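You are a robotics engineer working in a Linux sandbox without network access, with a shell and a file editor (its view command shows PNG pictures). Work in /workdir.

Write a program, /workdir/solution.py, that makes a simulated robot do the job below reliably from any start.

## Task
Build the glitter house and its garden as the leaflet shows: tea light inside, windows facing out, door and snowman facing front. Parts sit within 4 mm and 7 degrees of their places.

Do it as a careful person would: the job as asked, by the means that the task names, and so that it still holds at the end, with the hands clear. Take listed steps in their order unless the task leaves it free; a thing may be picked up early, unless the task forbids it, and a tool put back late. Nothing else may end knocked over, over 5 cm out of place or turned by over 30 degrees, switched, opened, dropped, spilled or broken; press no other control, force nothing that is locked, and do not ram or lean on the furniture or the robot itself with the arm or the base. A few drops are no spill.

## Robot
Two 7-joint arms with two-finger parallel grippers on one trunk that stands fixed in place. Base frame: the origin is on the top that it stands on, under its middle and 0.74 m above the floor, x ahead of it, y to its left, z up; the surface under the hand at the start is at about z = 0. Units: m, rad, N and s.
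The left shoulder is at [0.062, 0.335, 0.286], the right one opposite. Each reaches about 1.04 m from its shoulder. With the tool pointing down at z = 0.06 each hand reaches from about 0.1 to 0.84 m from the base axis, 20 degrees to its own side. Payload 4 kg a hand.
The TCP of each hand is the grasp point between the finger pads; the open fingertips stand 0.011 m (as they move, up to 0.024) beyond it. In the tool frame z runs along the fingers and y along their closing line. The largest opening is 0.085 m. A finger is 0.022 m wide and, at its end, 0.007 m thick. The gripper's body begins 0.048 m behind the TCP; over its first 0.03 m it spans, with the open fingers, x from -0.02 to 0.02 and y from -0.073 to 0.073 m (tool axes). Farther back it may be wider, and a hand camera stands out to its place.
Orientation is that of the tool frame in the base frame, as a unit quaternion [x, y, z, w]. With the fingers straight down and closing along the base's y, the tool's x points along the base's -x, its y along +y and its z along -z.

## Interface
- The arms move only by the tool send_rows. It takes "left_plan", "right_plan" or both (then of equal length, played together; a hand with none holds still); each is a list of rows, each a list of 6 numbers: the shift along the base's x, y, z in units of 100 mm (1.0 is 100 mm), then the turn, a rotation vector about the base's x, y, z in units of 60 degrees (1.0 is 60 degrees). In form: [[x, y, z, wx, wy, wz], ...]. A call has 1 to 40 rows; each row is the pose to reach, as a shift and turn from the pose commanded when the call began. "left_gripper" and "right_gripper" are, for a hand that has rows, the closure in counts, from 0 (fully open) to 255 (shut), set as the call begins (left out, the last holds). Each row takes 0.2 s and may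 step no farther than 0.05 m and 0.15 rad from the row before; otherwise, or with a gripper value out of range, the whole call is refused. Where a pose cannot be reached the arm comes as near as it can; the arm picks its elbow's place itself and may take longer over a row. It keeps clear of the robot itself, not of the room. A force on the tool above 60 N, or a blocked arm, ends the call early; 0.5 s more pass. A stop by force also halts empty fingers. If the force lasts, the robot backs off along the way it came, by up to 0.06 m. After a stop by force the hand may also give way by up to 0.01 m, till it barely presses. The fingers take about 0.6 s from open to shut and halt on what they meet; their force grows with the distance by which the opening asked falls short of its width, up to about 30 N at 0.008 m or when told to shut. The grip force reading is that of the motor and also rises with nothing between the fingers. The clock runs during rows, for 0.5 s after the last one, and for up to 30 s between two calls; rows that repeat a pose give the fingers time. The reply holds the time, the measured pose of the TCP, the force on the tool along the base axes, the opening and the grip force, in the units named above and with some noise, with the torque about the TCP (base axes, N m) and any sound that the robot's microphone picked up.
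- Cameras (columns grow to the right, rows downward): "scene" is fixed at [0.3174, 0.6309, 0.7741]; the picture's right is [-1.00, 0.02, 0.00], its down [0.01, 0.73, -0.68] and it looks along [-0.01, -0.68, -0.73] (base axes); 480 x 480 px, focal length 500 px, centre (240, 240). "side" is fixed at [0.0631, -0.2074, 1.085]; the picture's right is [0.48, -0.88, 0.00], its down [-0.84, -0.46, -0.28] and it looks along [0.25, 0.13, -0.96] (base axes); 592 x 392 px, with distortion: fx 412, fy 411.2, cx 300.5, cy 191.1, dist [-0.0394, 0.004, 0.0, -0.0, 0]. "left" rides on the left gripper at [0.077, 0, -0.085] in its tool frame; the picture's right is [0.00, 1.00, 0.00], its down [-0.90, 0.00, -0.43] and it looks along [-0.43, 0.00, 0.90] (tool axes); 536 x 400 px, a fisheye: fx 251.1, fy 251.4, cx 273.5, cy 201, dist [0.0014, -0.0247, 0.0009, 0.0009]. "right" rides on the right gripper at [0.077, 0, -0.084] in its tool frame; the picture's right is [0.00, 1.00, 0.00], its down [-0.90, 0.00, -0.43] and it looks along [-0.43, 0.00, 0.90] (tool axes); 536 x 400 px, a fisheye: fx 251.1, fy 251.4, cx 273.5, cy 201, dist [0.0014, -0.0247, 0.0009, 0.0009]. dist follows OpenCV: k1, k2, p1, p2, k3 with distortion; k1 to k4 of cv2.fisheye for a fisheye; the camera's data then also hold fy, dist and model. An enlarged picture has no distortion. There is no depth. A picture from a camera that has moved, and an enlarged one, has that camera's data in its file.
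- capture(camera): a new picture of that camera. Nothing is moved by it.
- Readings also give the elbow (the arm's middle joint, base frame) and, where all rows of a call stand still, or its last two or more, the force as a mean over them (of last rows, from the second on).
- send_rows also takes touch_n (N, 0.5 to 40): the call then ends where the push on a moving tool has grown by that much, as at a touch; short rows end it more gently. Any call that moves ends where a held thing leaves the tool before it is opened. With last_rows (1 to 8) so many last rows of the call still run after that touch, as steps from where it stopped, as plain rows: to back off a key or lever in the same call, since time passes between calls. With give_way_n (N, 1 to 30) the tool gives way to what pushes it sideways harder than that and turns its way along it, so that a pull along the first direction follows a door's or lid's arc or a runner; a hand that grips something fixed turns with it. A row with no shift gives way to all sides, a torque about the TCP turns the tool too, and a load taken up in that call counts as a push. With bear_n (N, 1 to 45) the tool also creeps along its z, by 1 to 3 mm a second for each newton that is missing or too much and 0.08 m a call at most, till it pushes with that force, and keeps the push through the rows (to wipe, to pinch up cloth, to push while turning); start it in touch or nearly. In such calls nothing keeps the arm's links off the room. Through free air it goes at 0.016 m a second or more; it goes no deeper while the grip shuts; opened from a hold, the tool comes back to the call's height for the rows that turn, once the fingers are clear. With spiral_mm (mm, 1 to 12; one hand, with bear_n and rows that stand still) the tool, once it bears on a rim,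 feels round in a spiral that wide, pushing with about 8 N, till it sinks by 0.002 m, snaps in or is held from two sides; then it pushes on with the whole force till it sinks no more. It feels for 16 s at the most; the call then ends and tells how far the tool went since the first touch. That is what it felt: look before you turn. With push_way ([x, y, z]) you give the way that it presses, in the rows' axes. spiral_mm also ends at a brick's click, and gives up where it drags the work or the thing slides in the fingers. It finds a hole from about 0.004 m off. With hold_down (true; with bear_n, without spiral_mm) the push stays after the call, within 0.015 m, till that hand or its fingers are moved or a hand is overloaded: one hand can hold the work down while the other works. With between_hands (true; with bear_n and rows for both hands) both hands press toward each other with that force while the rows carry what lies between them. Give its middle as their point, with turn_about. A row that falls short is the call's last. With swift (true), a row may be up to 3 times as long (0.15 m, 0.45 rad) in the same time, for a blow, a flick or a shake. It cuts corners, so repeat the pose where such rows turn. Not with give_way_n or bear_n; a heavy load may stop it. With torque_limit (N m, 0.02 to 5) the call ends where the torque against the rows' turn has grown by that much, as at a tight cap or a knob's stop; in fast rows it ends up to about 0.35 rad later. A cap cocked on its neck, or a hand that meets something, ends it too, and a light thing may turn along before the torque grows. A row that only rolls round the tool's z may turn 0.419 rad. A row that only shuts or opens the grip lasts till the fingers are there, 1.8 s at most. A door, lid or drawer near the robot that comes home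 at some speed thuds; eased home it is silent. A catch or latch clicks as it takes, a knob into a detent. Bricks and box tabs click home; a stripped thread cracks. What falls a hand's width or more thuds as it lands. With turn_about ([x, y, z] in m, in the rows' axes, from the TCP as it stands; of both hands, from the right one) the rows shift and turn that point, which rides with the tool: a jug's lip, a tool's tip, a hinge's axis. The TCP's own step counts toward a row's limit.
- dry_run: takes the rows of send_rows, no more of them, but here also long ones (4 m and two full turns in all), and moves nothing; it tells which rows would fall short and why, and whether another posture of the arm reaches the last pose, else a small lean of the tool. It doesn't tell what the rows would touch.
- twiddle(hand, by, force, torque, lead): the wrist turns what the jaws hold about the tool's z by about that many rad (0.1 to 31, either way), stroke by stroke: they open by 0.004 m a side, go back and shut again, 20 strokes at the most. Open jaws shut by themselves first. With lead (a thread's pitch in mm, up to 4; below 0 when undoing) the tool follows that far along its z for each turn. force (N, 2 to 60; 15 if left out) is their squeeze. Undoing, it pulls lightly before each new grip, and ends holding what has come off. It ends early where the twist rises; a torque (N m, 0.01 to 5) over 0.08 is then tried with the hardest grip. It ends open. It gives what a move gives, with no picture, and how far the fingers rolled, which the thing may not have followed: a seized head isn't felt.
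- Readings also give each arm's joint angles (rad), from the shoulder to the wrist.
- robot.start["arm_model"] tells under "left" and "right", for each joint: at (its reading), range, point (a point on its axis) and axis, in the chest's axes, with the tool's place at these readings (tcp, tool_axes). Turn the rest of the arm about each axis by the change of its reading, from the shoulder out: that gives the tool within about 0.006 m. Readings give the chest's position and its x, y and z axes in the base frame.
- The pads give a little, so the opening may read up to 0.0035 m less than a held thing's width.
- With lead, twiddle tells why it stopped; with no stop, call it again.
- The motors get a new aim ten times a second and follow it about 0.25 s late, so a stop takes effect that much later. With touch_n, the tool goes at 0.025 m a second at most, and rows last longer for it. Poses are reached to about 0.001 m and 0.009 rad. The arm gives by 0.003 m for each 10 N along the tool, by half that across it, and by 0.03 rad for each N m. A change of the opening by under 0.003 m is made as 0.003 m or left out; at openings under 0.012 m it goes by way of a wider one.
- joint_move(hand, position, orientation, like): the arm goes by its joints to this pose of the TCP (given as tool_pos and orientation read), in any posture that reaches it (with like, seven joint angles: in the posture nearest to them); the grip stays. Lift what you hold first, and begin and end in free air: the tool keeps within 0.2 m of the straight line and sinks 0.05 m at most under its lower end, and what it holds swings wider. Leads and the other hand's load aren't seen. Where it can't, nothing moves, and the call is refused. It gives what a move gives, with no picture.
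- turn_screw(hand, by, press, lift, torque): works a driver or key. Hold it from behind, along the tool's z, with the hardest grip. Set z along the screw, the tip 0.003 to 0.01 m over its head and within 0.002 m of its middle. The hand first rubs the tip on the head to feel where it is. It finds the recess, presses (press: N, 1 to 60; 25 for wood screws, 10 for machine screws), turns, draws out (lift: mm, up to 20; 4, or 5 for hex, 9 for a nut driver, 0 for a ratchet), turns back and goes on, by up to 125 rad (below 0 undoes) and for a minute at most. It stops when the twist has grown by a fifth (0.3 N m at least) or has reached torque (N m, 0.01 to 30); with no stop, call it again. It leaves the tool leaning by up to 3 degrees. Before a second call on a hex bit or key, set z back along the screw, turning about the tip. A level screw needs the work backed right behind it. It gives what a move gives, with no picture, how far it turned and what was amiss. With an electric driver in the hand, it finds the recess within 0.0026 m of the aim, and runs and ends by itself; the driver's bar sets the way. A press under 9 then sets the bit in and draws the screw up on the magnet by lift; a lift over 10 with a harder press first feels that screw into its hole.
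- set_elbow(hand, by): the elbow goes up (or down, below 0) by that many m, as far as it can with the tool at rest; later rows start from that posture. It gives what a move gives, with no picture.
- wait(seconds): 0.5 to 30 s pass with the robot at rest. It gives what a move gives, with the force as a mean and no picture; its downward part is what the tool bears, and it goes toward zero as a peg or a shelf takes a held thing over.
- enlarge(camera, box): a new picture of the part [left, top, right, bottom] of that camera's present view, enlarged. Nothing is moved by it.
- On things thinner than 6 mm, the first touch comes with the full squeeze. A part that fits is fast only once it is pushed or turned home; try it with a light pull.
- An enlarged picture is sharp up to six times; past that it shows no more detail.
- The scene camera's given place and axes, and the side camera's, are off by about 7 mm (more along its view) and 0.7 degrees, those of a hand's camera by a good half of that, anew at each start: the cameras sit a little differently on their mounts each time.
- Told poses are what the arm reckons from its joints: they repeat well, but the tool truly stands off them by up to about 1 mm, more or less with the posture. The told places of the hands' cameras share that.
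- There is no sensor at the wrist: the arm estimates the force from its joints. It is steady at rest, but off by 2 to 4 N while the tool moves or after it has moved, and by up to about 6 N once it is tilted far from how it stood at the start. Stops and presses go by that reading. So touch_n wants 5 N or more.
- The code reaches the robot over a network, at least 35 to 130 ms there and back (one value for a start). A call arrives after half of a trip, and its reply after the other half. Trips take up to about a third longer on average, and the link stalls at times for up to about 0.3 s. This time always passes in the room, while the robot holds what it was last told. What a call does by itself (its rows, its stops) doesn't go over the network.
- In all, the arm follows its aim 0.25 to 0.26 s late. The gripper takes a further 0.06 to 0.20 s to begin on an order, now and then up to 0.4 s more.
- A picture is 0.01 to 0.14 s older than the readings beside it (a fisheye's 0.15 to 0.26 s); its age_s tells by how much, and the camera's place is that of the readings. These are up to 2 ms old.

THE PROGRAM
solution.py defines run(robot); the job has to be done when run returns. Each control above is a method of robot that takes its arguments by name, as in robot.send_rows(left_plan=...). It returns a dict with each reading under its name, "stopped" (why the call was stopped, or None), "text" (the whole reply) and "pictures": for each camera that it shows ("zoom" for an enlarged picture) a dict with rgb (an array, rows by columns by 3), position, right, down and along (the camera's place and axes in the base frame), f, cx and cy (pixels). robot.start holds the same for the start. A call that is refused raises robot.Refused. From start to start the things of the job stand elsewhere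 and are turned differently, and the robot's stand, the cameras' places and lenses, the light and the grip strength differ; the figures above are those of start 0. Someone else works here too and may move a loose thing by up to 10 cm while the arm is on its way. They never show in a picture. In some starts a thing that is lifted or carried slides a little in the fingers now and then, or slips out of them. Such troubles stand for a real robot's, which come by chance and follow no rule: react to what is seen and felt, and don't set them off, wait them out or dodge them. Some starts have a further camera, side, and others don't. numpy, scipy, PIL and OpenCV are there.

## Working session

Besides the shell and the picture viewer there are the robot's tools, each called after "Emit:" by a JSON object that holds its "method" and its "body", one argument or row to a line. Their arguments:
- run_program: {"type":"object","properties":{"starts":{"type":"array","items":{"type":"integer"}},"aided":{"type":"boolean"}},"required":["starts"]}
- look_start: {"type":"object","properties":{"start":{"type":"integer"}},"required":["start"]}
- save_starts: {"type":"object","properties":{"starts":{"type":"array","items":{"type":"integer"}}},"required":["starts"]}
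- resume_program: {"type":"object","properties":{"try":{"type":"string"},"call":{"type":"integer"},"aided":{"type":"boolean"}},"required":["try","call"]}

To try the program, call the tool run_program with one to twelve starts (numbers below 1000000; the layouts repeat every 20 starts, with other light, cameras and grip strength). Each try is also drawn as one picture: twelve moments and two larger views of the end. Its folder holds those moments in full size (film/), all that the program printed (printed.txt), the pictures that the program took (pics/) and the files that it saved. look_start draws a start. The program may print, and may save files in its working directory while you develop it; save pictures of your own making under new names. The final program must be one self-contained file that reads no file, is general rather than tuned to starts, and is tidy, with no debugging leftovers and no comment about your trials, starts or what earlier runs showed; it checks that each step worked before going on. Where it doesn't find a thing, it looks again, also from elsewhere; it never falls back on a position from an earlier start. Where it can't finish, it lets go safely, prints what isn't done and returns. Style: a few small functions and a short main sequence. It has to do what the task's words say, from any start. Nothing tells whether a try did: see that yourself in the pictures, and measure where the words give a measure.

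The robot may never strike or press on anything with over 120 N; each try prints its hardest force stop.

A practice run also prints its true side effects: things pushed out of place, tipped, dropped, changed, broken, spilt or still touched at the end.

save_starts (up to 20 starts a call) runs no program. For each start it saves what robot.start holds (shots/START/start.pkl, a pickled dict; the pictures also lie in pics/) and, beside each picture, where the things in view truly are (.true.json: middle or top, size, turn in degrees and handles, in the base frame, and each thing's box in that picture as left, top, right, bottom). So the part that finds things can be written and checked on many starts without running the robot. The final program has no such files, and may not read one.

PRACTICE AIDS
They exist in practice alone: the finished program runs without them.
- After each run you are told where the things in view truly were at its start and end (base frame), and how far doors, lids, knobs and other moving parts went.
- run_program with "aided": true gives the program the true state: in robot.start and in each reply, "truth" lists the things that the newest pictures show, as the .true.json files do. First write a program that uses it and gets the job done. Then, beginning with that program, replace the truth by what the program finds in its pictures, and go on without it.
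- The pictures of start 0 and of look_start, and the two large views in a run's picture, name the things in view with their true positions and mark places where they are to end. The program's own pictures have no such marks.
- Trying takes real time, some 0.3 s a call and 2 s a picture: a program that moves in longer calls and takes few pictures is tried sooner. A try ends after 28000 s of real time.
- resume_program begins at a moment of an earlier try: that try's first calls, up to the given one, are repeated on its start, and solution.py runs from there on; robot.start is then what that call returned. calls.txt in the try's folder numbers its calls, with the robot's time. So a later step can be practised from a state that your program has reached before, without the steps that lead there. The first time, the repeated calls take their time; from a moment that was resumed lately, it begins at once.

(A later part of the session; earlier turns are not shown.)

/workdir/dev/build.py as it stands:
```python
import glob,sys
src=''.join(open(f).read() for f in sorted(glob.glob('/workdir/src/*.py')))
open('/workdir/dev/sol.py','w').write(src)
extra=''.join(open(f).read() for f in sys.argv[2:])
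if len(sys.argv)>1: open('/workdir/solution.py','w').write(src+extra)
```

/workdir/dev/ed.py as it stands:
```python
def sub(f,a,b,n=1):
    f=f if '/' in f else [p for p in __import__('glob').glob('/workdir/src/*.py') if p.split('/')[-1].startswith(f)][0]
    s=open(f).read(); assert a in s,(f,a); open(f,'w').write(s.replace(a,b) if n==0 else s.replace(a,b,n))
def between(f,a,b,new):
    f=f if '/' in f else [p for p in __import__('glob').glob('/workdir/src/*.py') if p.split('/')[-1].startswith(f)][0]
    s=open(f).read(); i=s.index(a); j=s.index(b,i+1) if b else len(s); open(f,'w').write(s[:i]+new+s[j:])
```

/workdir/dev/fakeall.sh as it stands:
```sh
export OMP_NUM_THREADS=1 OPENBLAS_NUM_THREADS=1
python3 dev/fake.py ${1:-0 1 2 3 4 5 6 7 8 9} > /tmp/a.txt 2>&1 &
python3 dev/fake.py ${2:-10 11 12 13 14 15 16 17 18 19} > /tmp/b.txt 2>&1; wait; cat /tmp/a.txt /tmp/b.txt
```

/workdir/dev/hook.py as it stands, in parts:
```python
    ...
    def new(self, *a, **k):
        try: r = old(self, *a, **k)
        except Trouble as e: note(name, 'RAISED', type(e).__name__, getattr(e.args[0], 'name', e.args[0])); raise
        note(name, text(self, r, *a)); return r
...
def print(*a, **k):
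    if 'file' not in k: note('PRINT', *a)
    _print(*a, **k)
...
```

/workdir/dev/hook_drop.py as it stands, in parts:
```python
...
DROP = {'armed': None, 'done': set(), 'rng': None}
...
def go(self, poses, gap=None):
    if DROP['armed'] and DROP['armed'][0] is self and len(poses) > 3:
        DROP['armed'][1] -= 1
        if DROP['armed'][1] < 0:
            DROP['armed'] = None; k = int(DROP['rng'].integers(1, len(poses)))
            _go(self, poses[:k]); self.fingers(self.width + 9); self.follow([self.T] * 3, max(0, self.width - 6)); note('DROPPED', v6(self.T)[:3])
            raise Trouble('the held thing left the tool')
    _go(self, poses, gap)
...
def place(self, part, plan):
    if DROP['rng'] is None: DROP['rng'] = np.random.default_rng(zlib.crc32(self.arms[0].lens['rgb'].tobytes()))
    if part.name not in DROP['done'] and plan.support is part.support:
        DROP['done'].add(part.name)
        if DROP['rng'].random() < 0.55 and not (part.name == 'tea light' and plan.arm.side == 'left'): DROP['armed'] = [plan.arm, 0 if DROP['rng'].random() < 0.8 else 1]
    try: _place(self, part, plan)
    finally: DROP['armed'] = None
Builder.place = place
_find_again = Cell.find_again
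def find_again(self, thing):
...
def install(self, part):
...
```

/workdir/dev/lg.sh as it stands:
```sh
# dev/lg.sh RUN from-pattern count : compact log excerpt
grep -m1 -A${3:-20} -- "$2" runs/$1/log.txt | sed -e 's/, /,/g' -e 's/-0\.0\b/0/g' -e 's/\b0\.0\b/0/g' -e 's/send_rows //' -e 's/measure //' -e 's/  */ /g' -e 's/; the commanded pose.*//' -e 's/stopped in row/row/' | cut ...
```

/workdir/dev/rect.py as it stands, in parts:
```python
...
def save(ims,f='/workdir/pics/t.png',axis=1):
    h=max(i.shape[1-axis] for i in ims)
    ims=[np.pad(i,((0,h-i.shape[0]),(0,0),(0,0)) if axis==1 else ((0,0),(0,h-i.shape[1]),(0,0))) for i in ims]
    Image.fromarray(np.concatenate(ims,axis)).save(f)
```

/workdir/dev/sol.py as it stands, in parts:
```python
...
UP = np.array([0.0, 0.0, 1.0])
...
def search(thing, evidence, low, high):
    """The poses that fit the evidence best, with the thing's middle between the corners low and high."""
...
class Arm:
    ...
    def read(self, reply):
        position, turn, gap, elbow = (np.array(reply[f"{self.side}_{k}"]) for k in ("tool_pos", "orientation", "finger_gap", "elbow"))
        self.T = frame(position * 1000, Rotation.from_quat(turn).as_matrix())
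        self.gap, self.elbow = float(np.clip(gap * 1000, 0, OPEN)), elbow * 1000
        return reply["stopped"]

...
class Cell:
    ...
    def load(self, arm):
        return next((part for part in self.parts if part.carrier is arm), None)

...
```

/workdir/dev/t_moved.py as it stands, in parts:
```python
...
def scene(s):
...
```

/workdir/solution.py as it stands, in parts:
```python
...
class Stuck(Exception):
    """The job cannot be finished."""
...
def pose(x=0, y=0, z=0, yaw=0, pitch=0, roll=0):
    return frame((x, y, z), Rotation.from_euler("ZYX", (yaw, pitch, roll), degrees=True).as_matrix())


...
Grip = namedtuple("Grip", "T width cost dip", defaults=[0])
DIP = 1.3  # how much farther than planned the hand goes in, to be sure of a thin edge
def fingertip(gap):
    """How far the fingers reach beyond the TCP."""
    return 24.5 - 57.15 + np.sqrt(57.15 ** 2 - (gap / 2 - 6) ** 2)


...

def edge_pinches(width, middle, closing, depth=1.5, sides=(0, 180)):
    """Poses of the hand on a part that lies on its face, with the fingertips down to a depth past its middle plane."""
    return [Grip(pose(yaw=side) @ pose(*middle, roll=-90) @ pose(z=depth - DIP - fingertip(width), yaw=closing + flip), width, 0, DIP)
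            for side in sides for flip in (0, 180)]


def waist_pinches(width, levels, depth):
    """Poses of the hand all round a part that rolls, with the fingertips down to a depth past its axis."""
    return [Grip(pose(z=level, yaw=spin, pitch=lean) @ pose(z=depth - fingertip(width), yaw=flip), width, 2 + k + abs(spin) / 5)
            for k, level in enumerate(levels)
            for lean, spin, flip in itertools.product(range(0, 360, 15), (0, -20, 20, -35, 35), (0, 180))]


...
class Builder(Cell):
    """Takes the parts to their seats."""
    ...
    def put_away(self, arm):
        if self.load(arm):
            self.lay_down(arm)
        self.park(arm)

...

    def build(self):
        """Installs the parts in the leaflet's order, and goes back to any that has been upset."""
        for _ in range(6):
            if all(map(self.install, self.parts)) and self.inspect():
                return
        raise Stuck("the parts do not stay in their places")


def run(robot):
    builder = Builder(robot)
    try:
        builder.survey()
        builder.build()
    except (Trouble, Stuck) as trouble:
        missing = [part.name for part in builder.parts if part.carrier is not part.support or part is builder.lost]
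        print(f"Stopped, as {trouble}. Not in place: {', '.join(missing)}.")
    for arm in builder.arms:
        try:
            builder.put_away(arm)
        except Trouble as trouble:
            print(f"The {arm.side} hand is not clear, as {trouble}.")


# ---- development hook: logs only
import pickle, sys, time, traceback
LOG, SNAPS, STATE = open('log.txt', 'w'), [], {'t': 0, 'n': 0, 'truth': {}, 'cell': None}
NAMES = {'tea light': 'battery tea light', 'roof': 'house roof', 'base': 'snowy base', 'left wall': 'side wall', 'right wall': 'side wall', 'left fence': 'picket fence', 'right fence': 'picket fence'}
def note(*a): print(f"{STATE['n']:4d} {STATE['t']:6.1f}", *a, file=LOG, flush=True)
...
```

Emit:
{"method": "run_program", "body": {
  "starts": [170,173,162,181,178],
  "aided": true
}}

```text
start 170: the program ran to its end; ended at 1197 s after 693 calls; force stops 0; side effects: none; picture: runs/038_start170/film.png
truly, at the start (base frame, m): snowy base middle [0.32, -0.021, 0.013], turned -89.0 degrees; battery tea light middle [0.305, 0.159, 0.019], turned 4.0 degrees; door wall middle [0.373, 0.354, 0.066], turned -85.0 degrees; back wall middle [0.428, 0.359, 0.066], turned -85.0 degrees; side wall middle [0.386, 0.242, 0.042], turned -85.0 degrees; side wall middle [0.438, 0.247, 0.042], turned -85.0 degrees; house roof middle [0.419, -0.406, 0.049], turned -101.0 degrees; green tree half middle [0.253, -0.227, 0.057], turned -90.0 degrees; teal tree half middle [0.365, -0.227, 0.057], turned -90.0 degrees; green tree half middle [0.309, -0.227, 0.057], turned -90.0 degrees; teal tree half middle [0.421, -0.227, 0.057], turned -90.0 degrees; picket fence middle [0.262, 0.344, 0.029], turned -85.0 degrees; picket fence middle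 [0.317, 0.349, 0.029], turned -85.0 degrees; snowman body middle [0.176, -0.41, 0.025], turned 115.0 degrees; snowman head middle [0.491, -0.281, 0.012], turned -98.0 degrees; street lamp middle [0.263, -0.383, 0.053], turned -90.0 degrees
truly, at the end (base frame, m): snowy base middle [0.32, -0.021, 0.013], turned -89.0 degrees; battery tea light middle [0.353, -0.021, 0.04], turned -1.0 degrees; door wall middle [0.313, -0.022, 0.066], turned -89.0 degrees; back wall middle [0.387, -0.021, 0.067], turned 91.0 degrees; side wall middle [0.351, 0.022, 0.043], turned -179.0 degrees; side wall middle [0.352, -0.064, 0.043], turned 1.0 degrees; house roof middle [0.352, -0.021, 0.115], turned -90.0 degrees; green tree half middle [0.359, 0.079, 0.058], turned -89.0 degrees; teal tree half middle [0.359, 0.079, 0.058], turned 1.0 degrees; green tree half middle [0.355, -0.121, 0.058], turned -90.0 degrees; teal tree half middle [0.355, -0.121, 0.058], turned 1.0 degrees; picket fence middle [0.251, -0.101, 0.03], turned -89.0 degrees; picket fence middle [0.249, 0.056, 0.03], turned -89.0 degrees; snowman body middle [0.289, 0.05, 0.034], turned -56.0 degrees; snowman head middle [0.289, 0.05, 0.064], turned -91.0 degrees; street lamp middle [0.293, -0.09, 0.054], turned 0.0 degrees

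start 173: the program ran to its end; ended at 1262 s after 729 calls; force stops 0; side effects: none; picture: runs/038_start173/film.png
truly, at the start (base frame, m): snowy base middle [0.309, -0.007, 0.013], turned -86.0 degrees; battery tea light middle [0.227, 0.21, 0.037], turned 138.0 degrees; door wall middle [0.324, 0.345, 0.066], turned -90.0 degrees; back wall middle [0.38, 0.345, 0.066], turned -90.0 degrees; side wall middle [0.328, 0.233, 0.042], turned -90.0 degrees; side wall middle [0.38, 0.233, 0.042], turned -90.0 degrees; house roof middle [0.332, -0.367, 0.059], turned 179.0 degrees; green tree half middle [0.196, -0.231, 0.057], turned -87.0 degrees; teal tree half middle [0.308, -0.225, 0.057], turned -87.0 degrees; green tree half middle [0.252, -0.228, 0.057], turned -87.0 degrees; teal tree half middle [0.363, -0.223, 0.057], turned -87.0 degrees; picket fence middle [0.213, 0.345, 0.029], turned -90.0 degrees; picket fence middle [0.268, 0.345, 0.029], turned -90.0 degrees; snowman body middle [0.17, -0.061, 0.025], turned -159.0 degrees; snowman head middle [0.244, -0.47, 0.015], turned 177.0 degrees; street lamp middle [0.213, -0.386, 0.053], turned -87.0 degrees
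truly, at the end (base frame, m): snowy base middle [0.309, -0.007, 0.013], turned -86.0 degrees; battery tea light middle [0.341, -0.005, 0.04], turned 130.0 degrees; door wall middle [0.303, -0.007, 0.067], turned -86.0 degrees; back wall middle [0.375, -0.003, 0.067], turned 94.0 degrees; side wall middle [0.338, 0.037, 0.043], turned -176.0 degrees; side wall middle [0.344, -0.048, 0.043], turned 4.0 degrees; house roof middle [0.341, -0.005, 0.115], turned -86.0 degrees; green tree half middle [0.343, 0.095, 0.058], turned -87.0 degrees; teal tree half middle [0.343, 0.095, 0.058], turned 3.0 degrees; green tree half middle [0.35, -0.105, 0.058], turned -86.0 degrees; teal tree half middle [0.35, -0.105, 0.058], turned 3.0 degrees; picket fence middle [0.244, -0.09, 0.03], turned -86.0 degrees; picket fence middle [0.234, 0.066, 0.03], turned -87.0 degrees; snowman body middle [0.275, 0.063, 0.034], turned -138.0 degrees; snowman head middle [0.274, 0.062, 0.064], turned -87.0 degrees; street lamp middle [0.286, -0.077, 0.054], turned -86.0 degrees
right teal tree half: it has shifted too far in the hand

start 162: the program ran to its end; ended at 1368 s after 770 calls; force stops 0; side effects: none; picture: runs/038_start162/film.png
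truly, at the start (base frame, m): snowy base middle [0.327, 0.003, 0.013], turned -79.0 degrees; battery tea light middle [0.231, 0.228, 0.037], turned 44.0 degrees; door wall middle [0.378, 0.347, 0.066], turned -98.0 degrees; back wall middle [0.433, 0.339, 0.066], turned -98.0 degrees; side wall middle [0.366, 0.235, 0.042], turned -98.0 degrees; side wall middle [0.417, 0.228, 0.042], turned -98.0 degrees; house roof middle [0.391, -0.422, 0.049], turned 148.0 degrees; green tree half middle [0.24, -0.23, 0.057], turned -90.0 degrees; teal tree half middle [0.352, -0.231, 0.057], turned -90.0 degrees; green tree half middle [0.296, -0.23, 0.057], turned -90.0 degrees; teal tree half middle [0.408, -0.231, 0.057], turned -90.0 degrees; picket fence middle [0.268, 0.363, 0.029], turned -98.0 degrees; picket fence middle [0.323, 0.355, 0.029], turned -98.0 degrees; snowman body middle [0.523, -0.25, 0.025], turned 102.0 degrees; snowman head middle [0.512, -0.312, 0.012], turned -81.0 degrees; street lamp middle [0.249, -0.386, 0.053], turned -90.0 degrees
truly, at the end (base frame, m): snowy base middle [0.327, 0.003, 0.013], turned -79.0 degrees; battery tea light middle [0.359, 0.01, 0.04], turned 5.0 degrees; door wall middle [0.322, 0.002, 0.067], turned -79.0 degrees; back wall middle [0.392, 0.016, 0.067], turned 101.0 degrees; side wall middle [0.35, 0.051, 0.043], turned -169.0 degrees; side wall middle [0.367, -0.032, 0.043], turned 11.0 degrees; house roof middle [0.359, 0.009, 0.115], turned -79.0 degrees; green tree half middle [0.347, 0.109, 0.058], turned -79.0 degrees; teal tree half middle [0.347, 0.109, 0.058], turned 10.0 degrees; green tree half middle [0.38, -0.088, 0.058], turned -79.0 degrees; teal tree half middle [0.38, -0.088, 0.058], turned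 11.0 degrees; picket fence middle [0.274, -0.087, 0.03], turned -79.0 degrees; picket fence middle [0.243, 0.066, 0.03], turned -79.0 degrees; snowman body middle [0.284, 0.068, 0.034], turned -2.0 degrees; snowman head middle [0.284, 0.068, 0.064], turned -79.0 degrees; street lamp middle [0.313, -0.069, 0.054], turned -79.0 degrees
snowman head: it has shifted too far in the hand

start 181: the program ran to its end; ended at 1522 s after 796 calls; force stops 0; side effects: none; picture: runs/038_start181/film.png
truly, at the start (base frame, m): snowy base middle [0.318, -0.05, 0.013], turned -80.0 degrees; battery tea light middle [0.241, 0.166, 0.037], turned 134.0 degrees; door wall middle [0.324, 0.295, 0.066], turned -90.0 degrees; back wall middle [0.38, 0.295, 0.066], turned -90.0 degrees; side wall middle [0.328, 0.183, 0.042], turned -90.0 degrees; side wall middle [0.38, 0.183, 0.042], turned -90.0 degrees; house roof middle [0.373, -0.46, 0.049], turned 58.0 degrees; green tree half middle [0.193, -0.271, 0.057], turned -91.0 degrees; teal tree half middle [0.305, -0.274, 0.057], turned -91.0 degrees; green tree half middle [0.249, -0.272, 0.057], turned -91.0 degrees; teal tree half middle [0.361, -0.275, 0.057], turned -91.0 degrees; picket fence middle [0.213, 0.295, 0.029], turned -90.0 degrees; picket fence middle [0.268, 0.295, 0.029], turned -90.0 degrees; snowman body middle [0.064, -0.448, 0.025], turned -97.0 degrees; snowman head middle [0.428, -0.383, 0.012], turned 94.0 degrees; street lamp middle [0.2, -0.427, 0.053], turned -91.0 degrees
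truly, at the end (base frame, m): snowy base middle [0.318, -0.051, 0.013], turned -80.0 degrees; battery tea light middle [0.349, -0.045, 0.04], turned 149.0 degrees; door wall middle [0.312, -0.052, 0.067], turned -80.0 degrees; back wall middle [0.381, -0.04, 0.067], turned 100.0 degrees; side wall middle [0.341, -0.003, 0.043], turned -170.0 degrees; side wall middle [0.356, -0.087, 0.043], turned 10.0 degrees; house roof middle [0.349, -0.045, 0.115], turned -80.0 degrees; green tree half middle [0.34, 0.055, 0.058], turned -80.0 degrees; teal tree half middle [0.34, 0.055, 0.058], turned 10.0 degrees; green tree half middle [0.368, -0.143, 0.058], turned -80.0 degrees; teal tree half middle [0.368, -0.144, 0.058], turned 10.0 degrees; picket fence middle [0.262, -0.14, 0.03], turned -80.0 degrees; picket fence middle [0.235, 0.014, 0.03], turned -80.0 degrees; snowman body middle [0.276, 0.015, 0.034], turned 145.0 degrees; snowman head middle [0.276, 0.015, 0.064], turned -80.0 degrees; street lamp middle [0.301, -0.122, 0.054], turned -81.0 degrees

start 178: the program ran to its end; ended at 1409 s after 740 calls; force stops 0; side effects: none; picture: runs/038_start178/film.png
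truly, at the start (base frame, m): snowy base middle [0.25, 0.081, 0.013], turned -92.0 degrees; battery tea light middle [0.259, 0.237, 0.013], turned -19.0 degrees; door wall middle [0.324, 0.452, 0.066], turned -87.0 degrees; back wall middle [0.38, 0.455, 0.066], turned -87.0 degrees; side wall middle [0.333, 0.34, 0.042], turned -87.0 degrees; side wall middle [0.385, 0.343, 0.042], turned -87.0 degrees; house roof middle [0.444, -0.234, 0.049], turned 92.0 degrees; green tree half middle [0.203, -0.127, 0.057], turned -90.0 degrees; teal tree half middle [0.315, -0.127, 0.057], turned -90.0 degrees; green tree half middle [0.259, -0.127, 0.057], turned -90.0 degrees; teal tree half middle [0.371, -0.127, 0.057], turned -90.0 degrees; picket fence middle [0.213, 0.447, 0.029], turned -87.0 degrees; picket fence middle [0.268, 0.449, 0.029], turned -87.0 degrees; snowman body middle [0.247, -0.348, 0.025], turned 36.0 degrees; snowman head middle [0.162, -0.328, 0.015], turned -5.0 degrees; street lamp middle [0.213, -0.283, 0.053], turned -90.0 degrees
truly, at the end (base frame, m): snowy base middle [0.25, 0.079, 0.013], turned -92.0 degrees; battery tea light middle [0.282, 0.079, 0.04], turned 38.0 degrees; door wall middle [0.244, 0.079, 0.067], turned -92.0 degrees; back wall middle [0.314, 0.077, 0.067], turned 88.0 degrees; side wall middle [0.283, 0.121, 0.043], turned 178.0 degrees; side wall middle [0.28, 0.036, 0.043], turned -2.0 degrees; house roof middle [0.282, 0.078, 0.115], turned -92.0 degrees; green tree half middle [0.294, 0.178, 0.058], turned -92.0 degrees; teal tree half middle [0.293, 0.178, 0.058], turned -2.0 degrees; green tree half middle [0.281, -0.022, 0.058], turned -92.0 degrees; teal tree half middle [0.281, -0.022, 0.058], turned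 -2.0 degrees; picket fence middle [0.178, 0.004, 0.03], turned 88.0 degrees; picket fence middle [0.183, 0.159, 0.03], turned 88.0 degrees; snowman body middle [0.223, 0.152, 0.034], turned 136.0 degrees; snowman head middle [0.223, 0.152, 0.064], turned -93.0 degrees; street lamp middle [0.22, 0.012, 0.054], turned -93.0 degrees
```

```bash
cd /workdir; for s in 170 173 162 181 178; do echo "== $s: $(grep 'choose snowman head\|choose tea' runs/038_start$s/log.txt | sed -e 's/.*choose //' -e 's/snowman //g' -e 's/ grip.*//' | tr '\n' ';')"; grep "RAISED" runs/038_start$s/log.txt | cut -c1-100; done; cp -r src /tmp/src_038; cd dev; python3 build.py; cp sol.py /tmp/solution_038.py
```

```text
== 170: tea light left on base lean 46/45;head right on table lean 26/60;head right on body lean 1/0;head left on body lean 0/0;
== 173: tea light right on base lean 1/0;head left on body lean 30/30;head left on body lean 0/0;
 422  737.9 lower RAISED Trouble it has shifted too far in the hand
 423  740.5 place RAISED Trouble it has shifted too far in the hand
== 162: tea light right on base lean 1/0;head right on table lean 22/60;head right on table lean 64/20;head right on table lean 37/45;head left on body lean 0/0;head left on body lean 0/0;
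 526  911.8 lower RAISED Trouble it has shifted too far in the hand
 527  916.2 place RAISED Trouble it has shifted too far in the hand
== 181: tea light right on base lean 1/0;head right on table lean 22/60;head left on body lean 30/30;head left on body lean 0/0;
== 178: tea light right on table lean 1/1;tea light right on table lean 11/30;tea light right on base lean 32/60;head left on body lean 15/15;head right on body lean 0/1;
```

```bash
cd /workdir; ls shots | tr '\n' ' '; python3 - <<'EOF'
from PIL import Image
import glob
ims=[]
for s in (0,3,9,14):
    f=glob.glob(f'/workdir/shots/{s}/pics/*scene.png')
    if f: ims.append(Image.open(f[0]).convert('RGB').resize((400,400)))
if not ims:
    import pickle
    for s in (0,3,9,14):
        ims.append(Image.fromarray(pickle.load(open(f'/workdir/shots/{s}/start.pkl','rb'))['pictures']['scene']['rgb']).resize((400,400)))
ims.append(Image.open('/workdir/start0/pics/000_side.png').convert('RGB'))
W=Image.new('RGB',(1200,800))
for k,i in enumerate(ims): W.paste(i,((k%3)*400,(k//3)*400))
W.save('/workdir/pics/t.png')
EOF
```

```text
0 1 10 11 12 13 14 15 16 17 18 19 2 3 4 5 6 7 8 9 
```

View /workdir/pics/t.png

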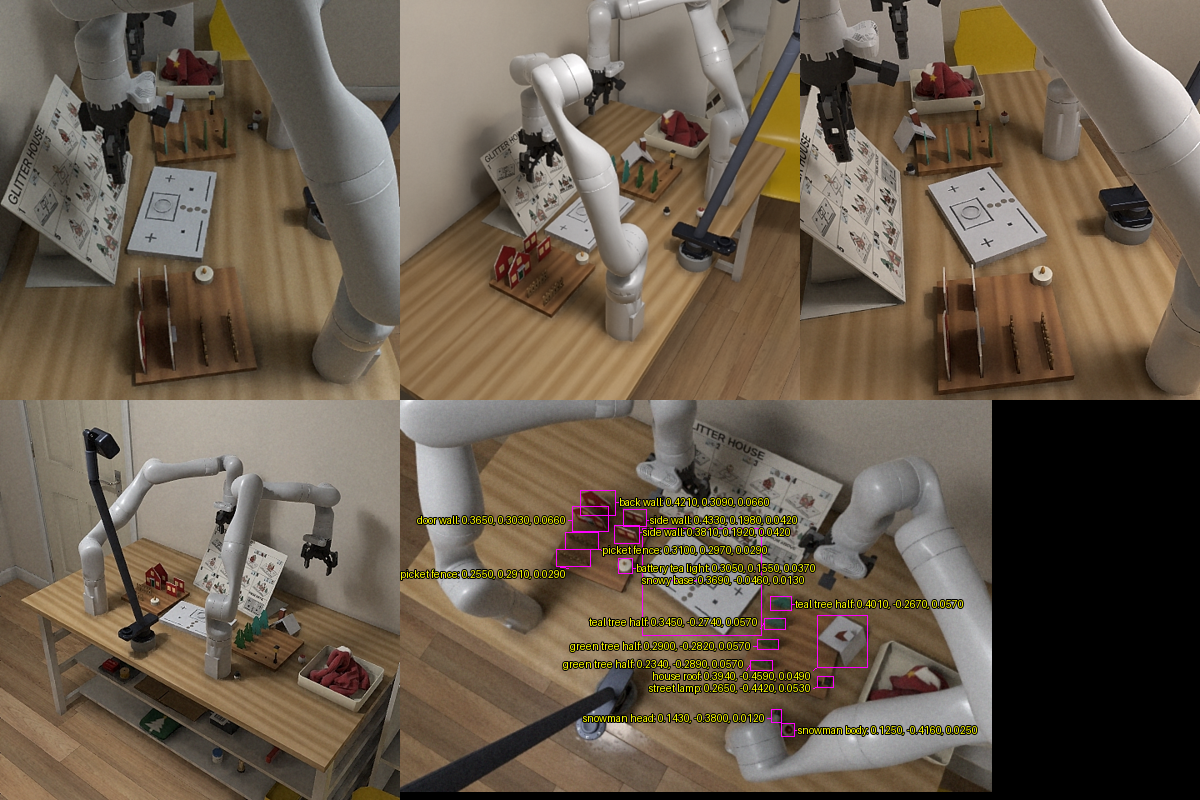

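```bash
cd /workdir; python3 - <<'EOF'
import glob,re
for f in sorted(glob.glob('runs/*/log.txt')):
    L=open(f).read().split('\n')
    for i,l in enumerate(L):
        m=re.search(r'PRINT (back wall|door wall): .*left the tool',l)
        if not m or 'DROPPED' not in ''.join(L[i-4:i]): continue
        n=m.group(1); out=[]
        for q in L[i+1:]:
            if 'fit_closely' in q and n in q and '2v True' in q: out.append('t'+q.split('/')[-1]+' z'+re.search(r'\[[^,]*,[^,]*, ([-\d]*)',q).group(1))
            if 'choose' in q: out.append('H' if 'HANDOVER' in q else 'NONE' if 'NONE' in q else re.search(r' on (\w+)',q).group(1))
            g=re.search(r'gap ([\d.]+)',q)
            if g and out and out[-1] in('H','wall','base','table'): out.append('g'+g.group(1))
            if 'PRINT' in q and 'left the tool' in q: out.append('drop')
            if 'DONE' in q: out.append('DONE'); break
            if 'GAVE UP' in q or 'Stopped' in q: out.append('FAIL'); break
        print(f[5:-8],n[:4],' '.join(out)[:170])
EOF
```

```text
026_start102 back t76.2 z53 NONE FAIL
026_start102 door base g2.8 DONE
026_start106 back base g2.7 DONE
026_start106 door FAIL
026_start109 back t28.4 z20 base g2.9 DONE
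026_start109 door FAIL
026_start113 back t8.2 z13 base g3.0 DONE
026_start80 back FAIL
026_start80 door FAIL
026_start87 door t17.2 z17 base g2.7 DONE
026_start92 back t8.3 z13 base g2.7 DONE
026_start92 door t8.4 z12 base g2.7 DONE
026_start96 back FAIL
026_start96 door FAIL
027_start121 back t89.8 z27 H g72.1 drop t90.1 z26 NONE FAIL
027_start125 door t1.8 z5 base g3.0 DONE
027_start134 back base g2.8 base g2.8 DONE
027_start134 door FAIL
027_start138 back t100.4 z21 NONE FAIL
027_start138 door t82.2 z20 H g65.6 DONE
027_start139 door base g2.8 DONE
```

```bash
cd /workdir/dev; cat > _e.py <<'EOF'
from ed import *
between('b','def edge_pinches','def waist_pinches','''def edge_pinches(width, middle, closing, depth=1.5, sides=(0, 180)):
    """Poses of the hand on a part that lies on its face, with the fingertips at least a depth past its middle plane."""
    return [Grip(pose(yaw=side) @ pose(*middle, roll=-90) @ pose(z=depth + deeper - DIP - fingertip(width), yaw=closing + flip),
                 width, cost, DIP) for side in sides for flip in (0, 180) for deeper, cost in ((7, 0), (3, 8), (0, 25))]


''')
H='/workdir/dev/hook_drop.py'
sub(H,"k = int(DROP['rng'].integers(1, len(poses)))","k = int(min(len(poses) - 1, 3 + DROP['rng'].geometric(1 / 7)))")
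sub(H,"0 if DROP['rng'].random() < 0.8 else 1","0 if DROP['rng'].random() < 0.93 else 1")
between(H,'_find_again = Cell',None,'''def build(self):
    for _ in range(40):
        part = next((p for p in self.parts if p.carrier is not p.support), None)
        if not part: return
        try: self.install(part)
        except Stuck as e:
            print('GAVE UP', part.name, ':', e); self.lost = None
            for arm in self.arms:
                try: self.put_away(arm)
                except Trouble: pass
            self.parts = [p for p in self.parts if p is not part and p.support is not part and not (p.name == 'roof' and part.name in ('back wall', 'door wall'))]
Builder.build = build
FUTILE = Counter()
def limited(cls, name, word):
    old = getattr(cls, name)
    def new(self, thing, *a):
        try: return old(self, thing, *a)
        except Trouble as e:
            FUTILE[thing.name] += word in str(e)
            if FUTILE[thing.name] > 2: raise Stuck(str(e))
            raise
    setattr(cls, name, new)
limited(Cell, 'find_again', 'nowhere'); limited(Builder, 'move', 'no way to handle')
_print = lambda *a, **k: 'GAVE' in str(a[0]) and sys.stdout.write(' '.join(map(str, a)) + '\\n') if 'file' not in k else (k['file'].write(' '.join(map(str, a)) + '\\n'), k['file'].flush())
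''')
EOF
python3 _e.py; python3 build.py x hook.py hook_drop.py; python3 -c "import ast;ast.parse(open('/workdir/solution.py').read())"; cd ..; (SEED=1 FLAT="door,left wall,left teal,lamp,left fence" ONLY="door,left wall,left teal,lamp,left fence" nohup bash dev/fakeall.sh "0 1 2 3" "10 11 12 13" > /tmp/fb.txt 2>&1 &)
```

```text
(no output)
```

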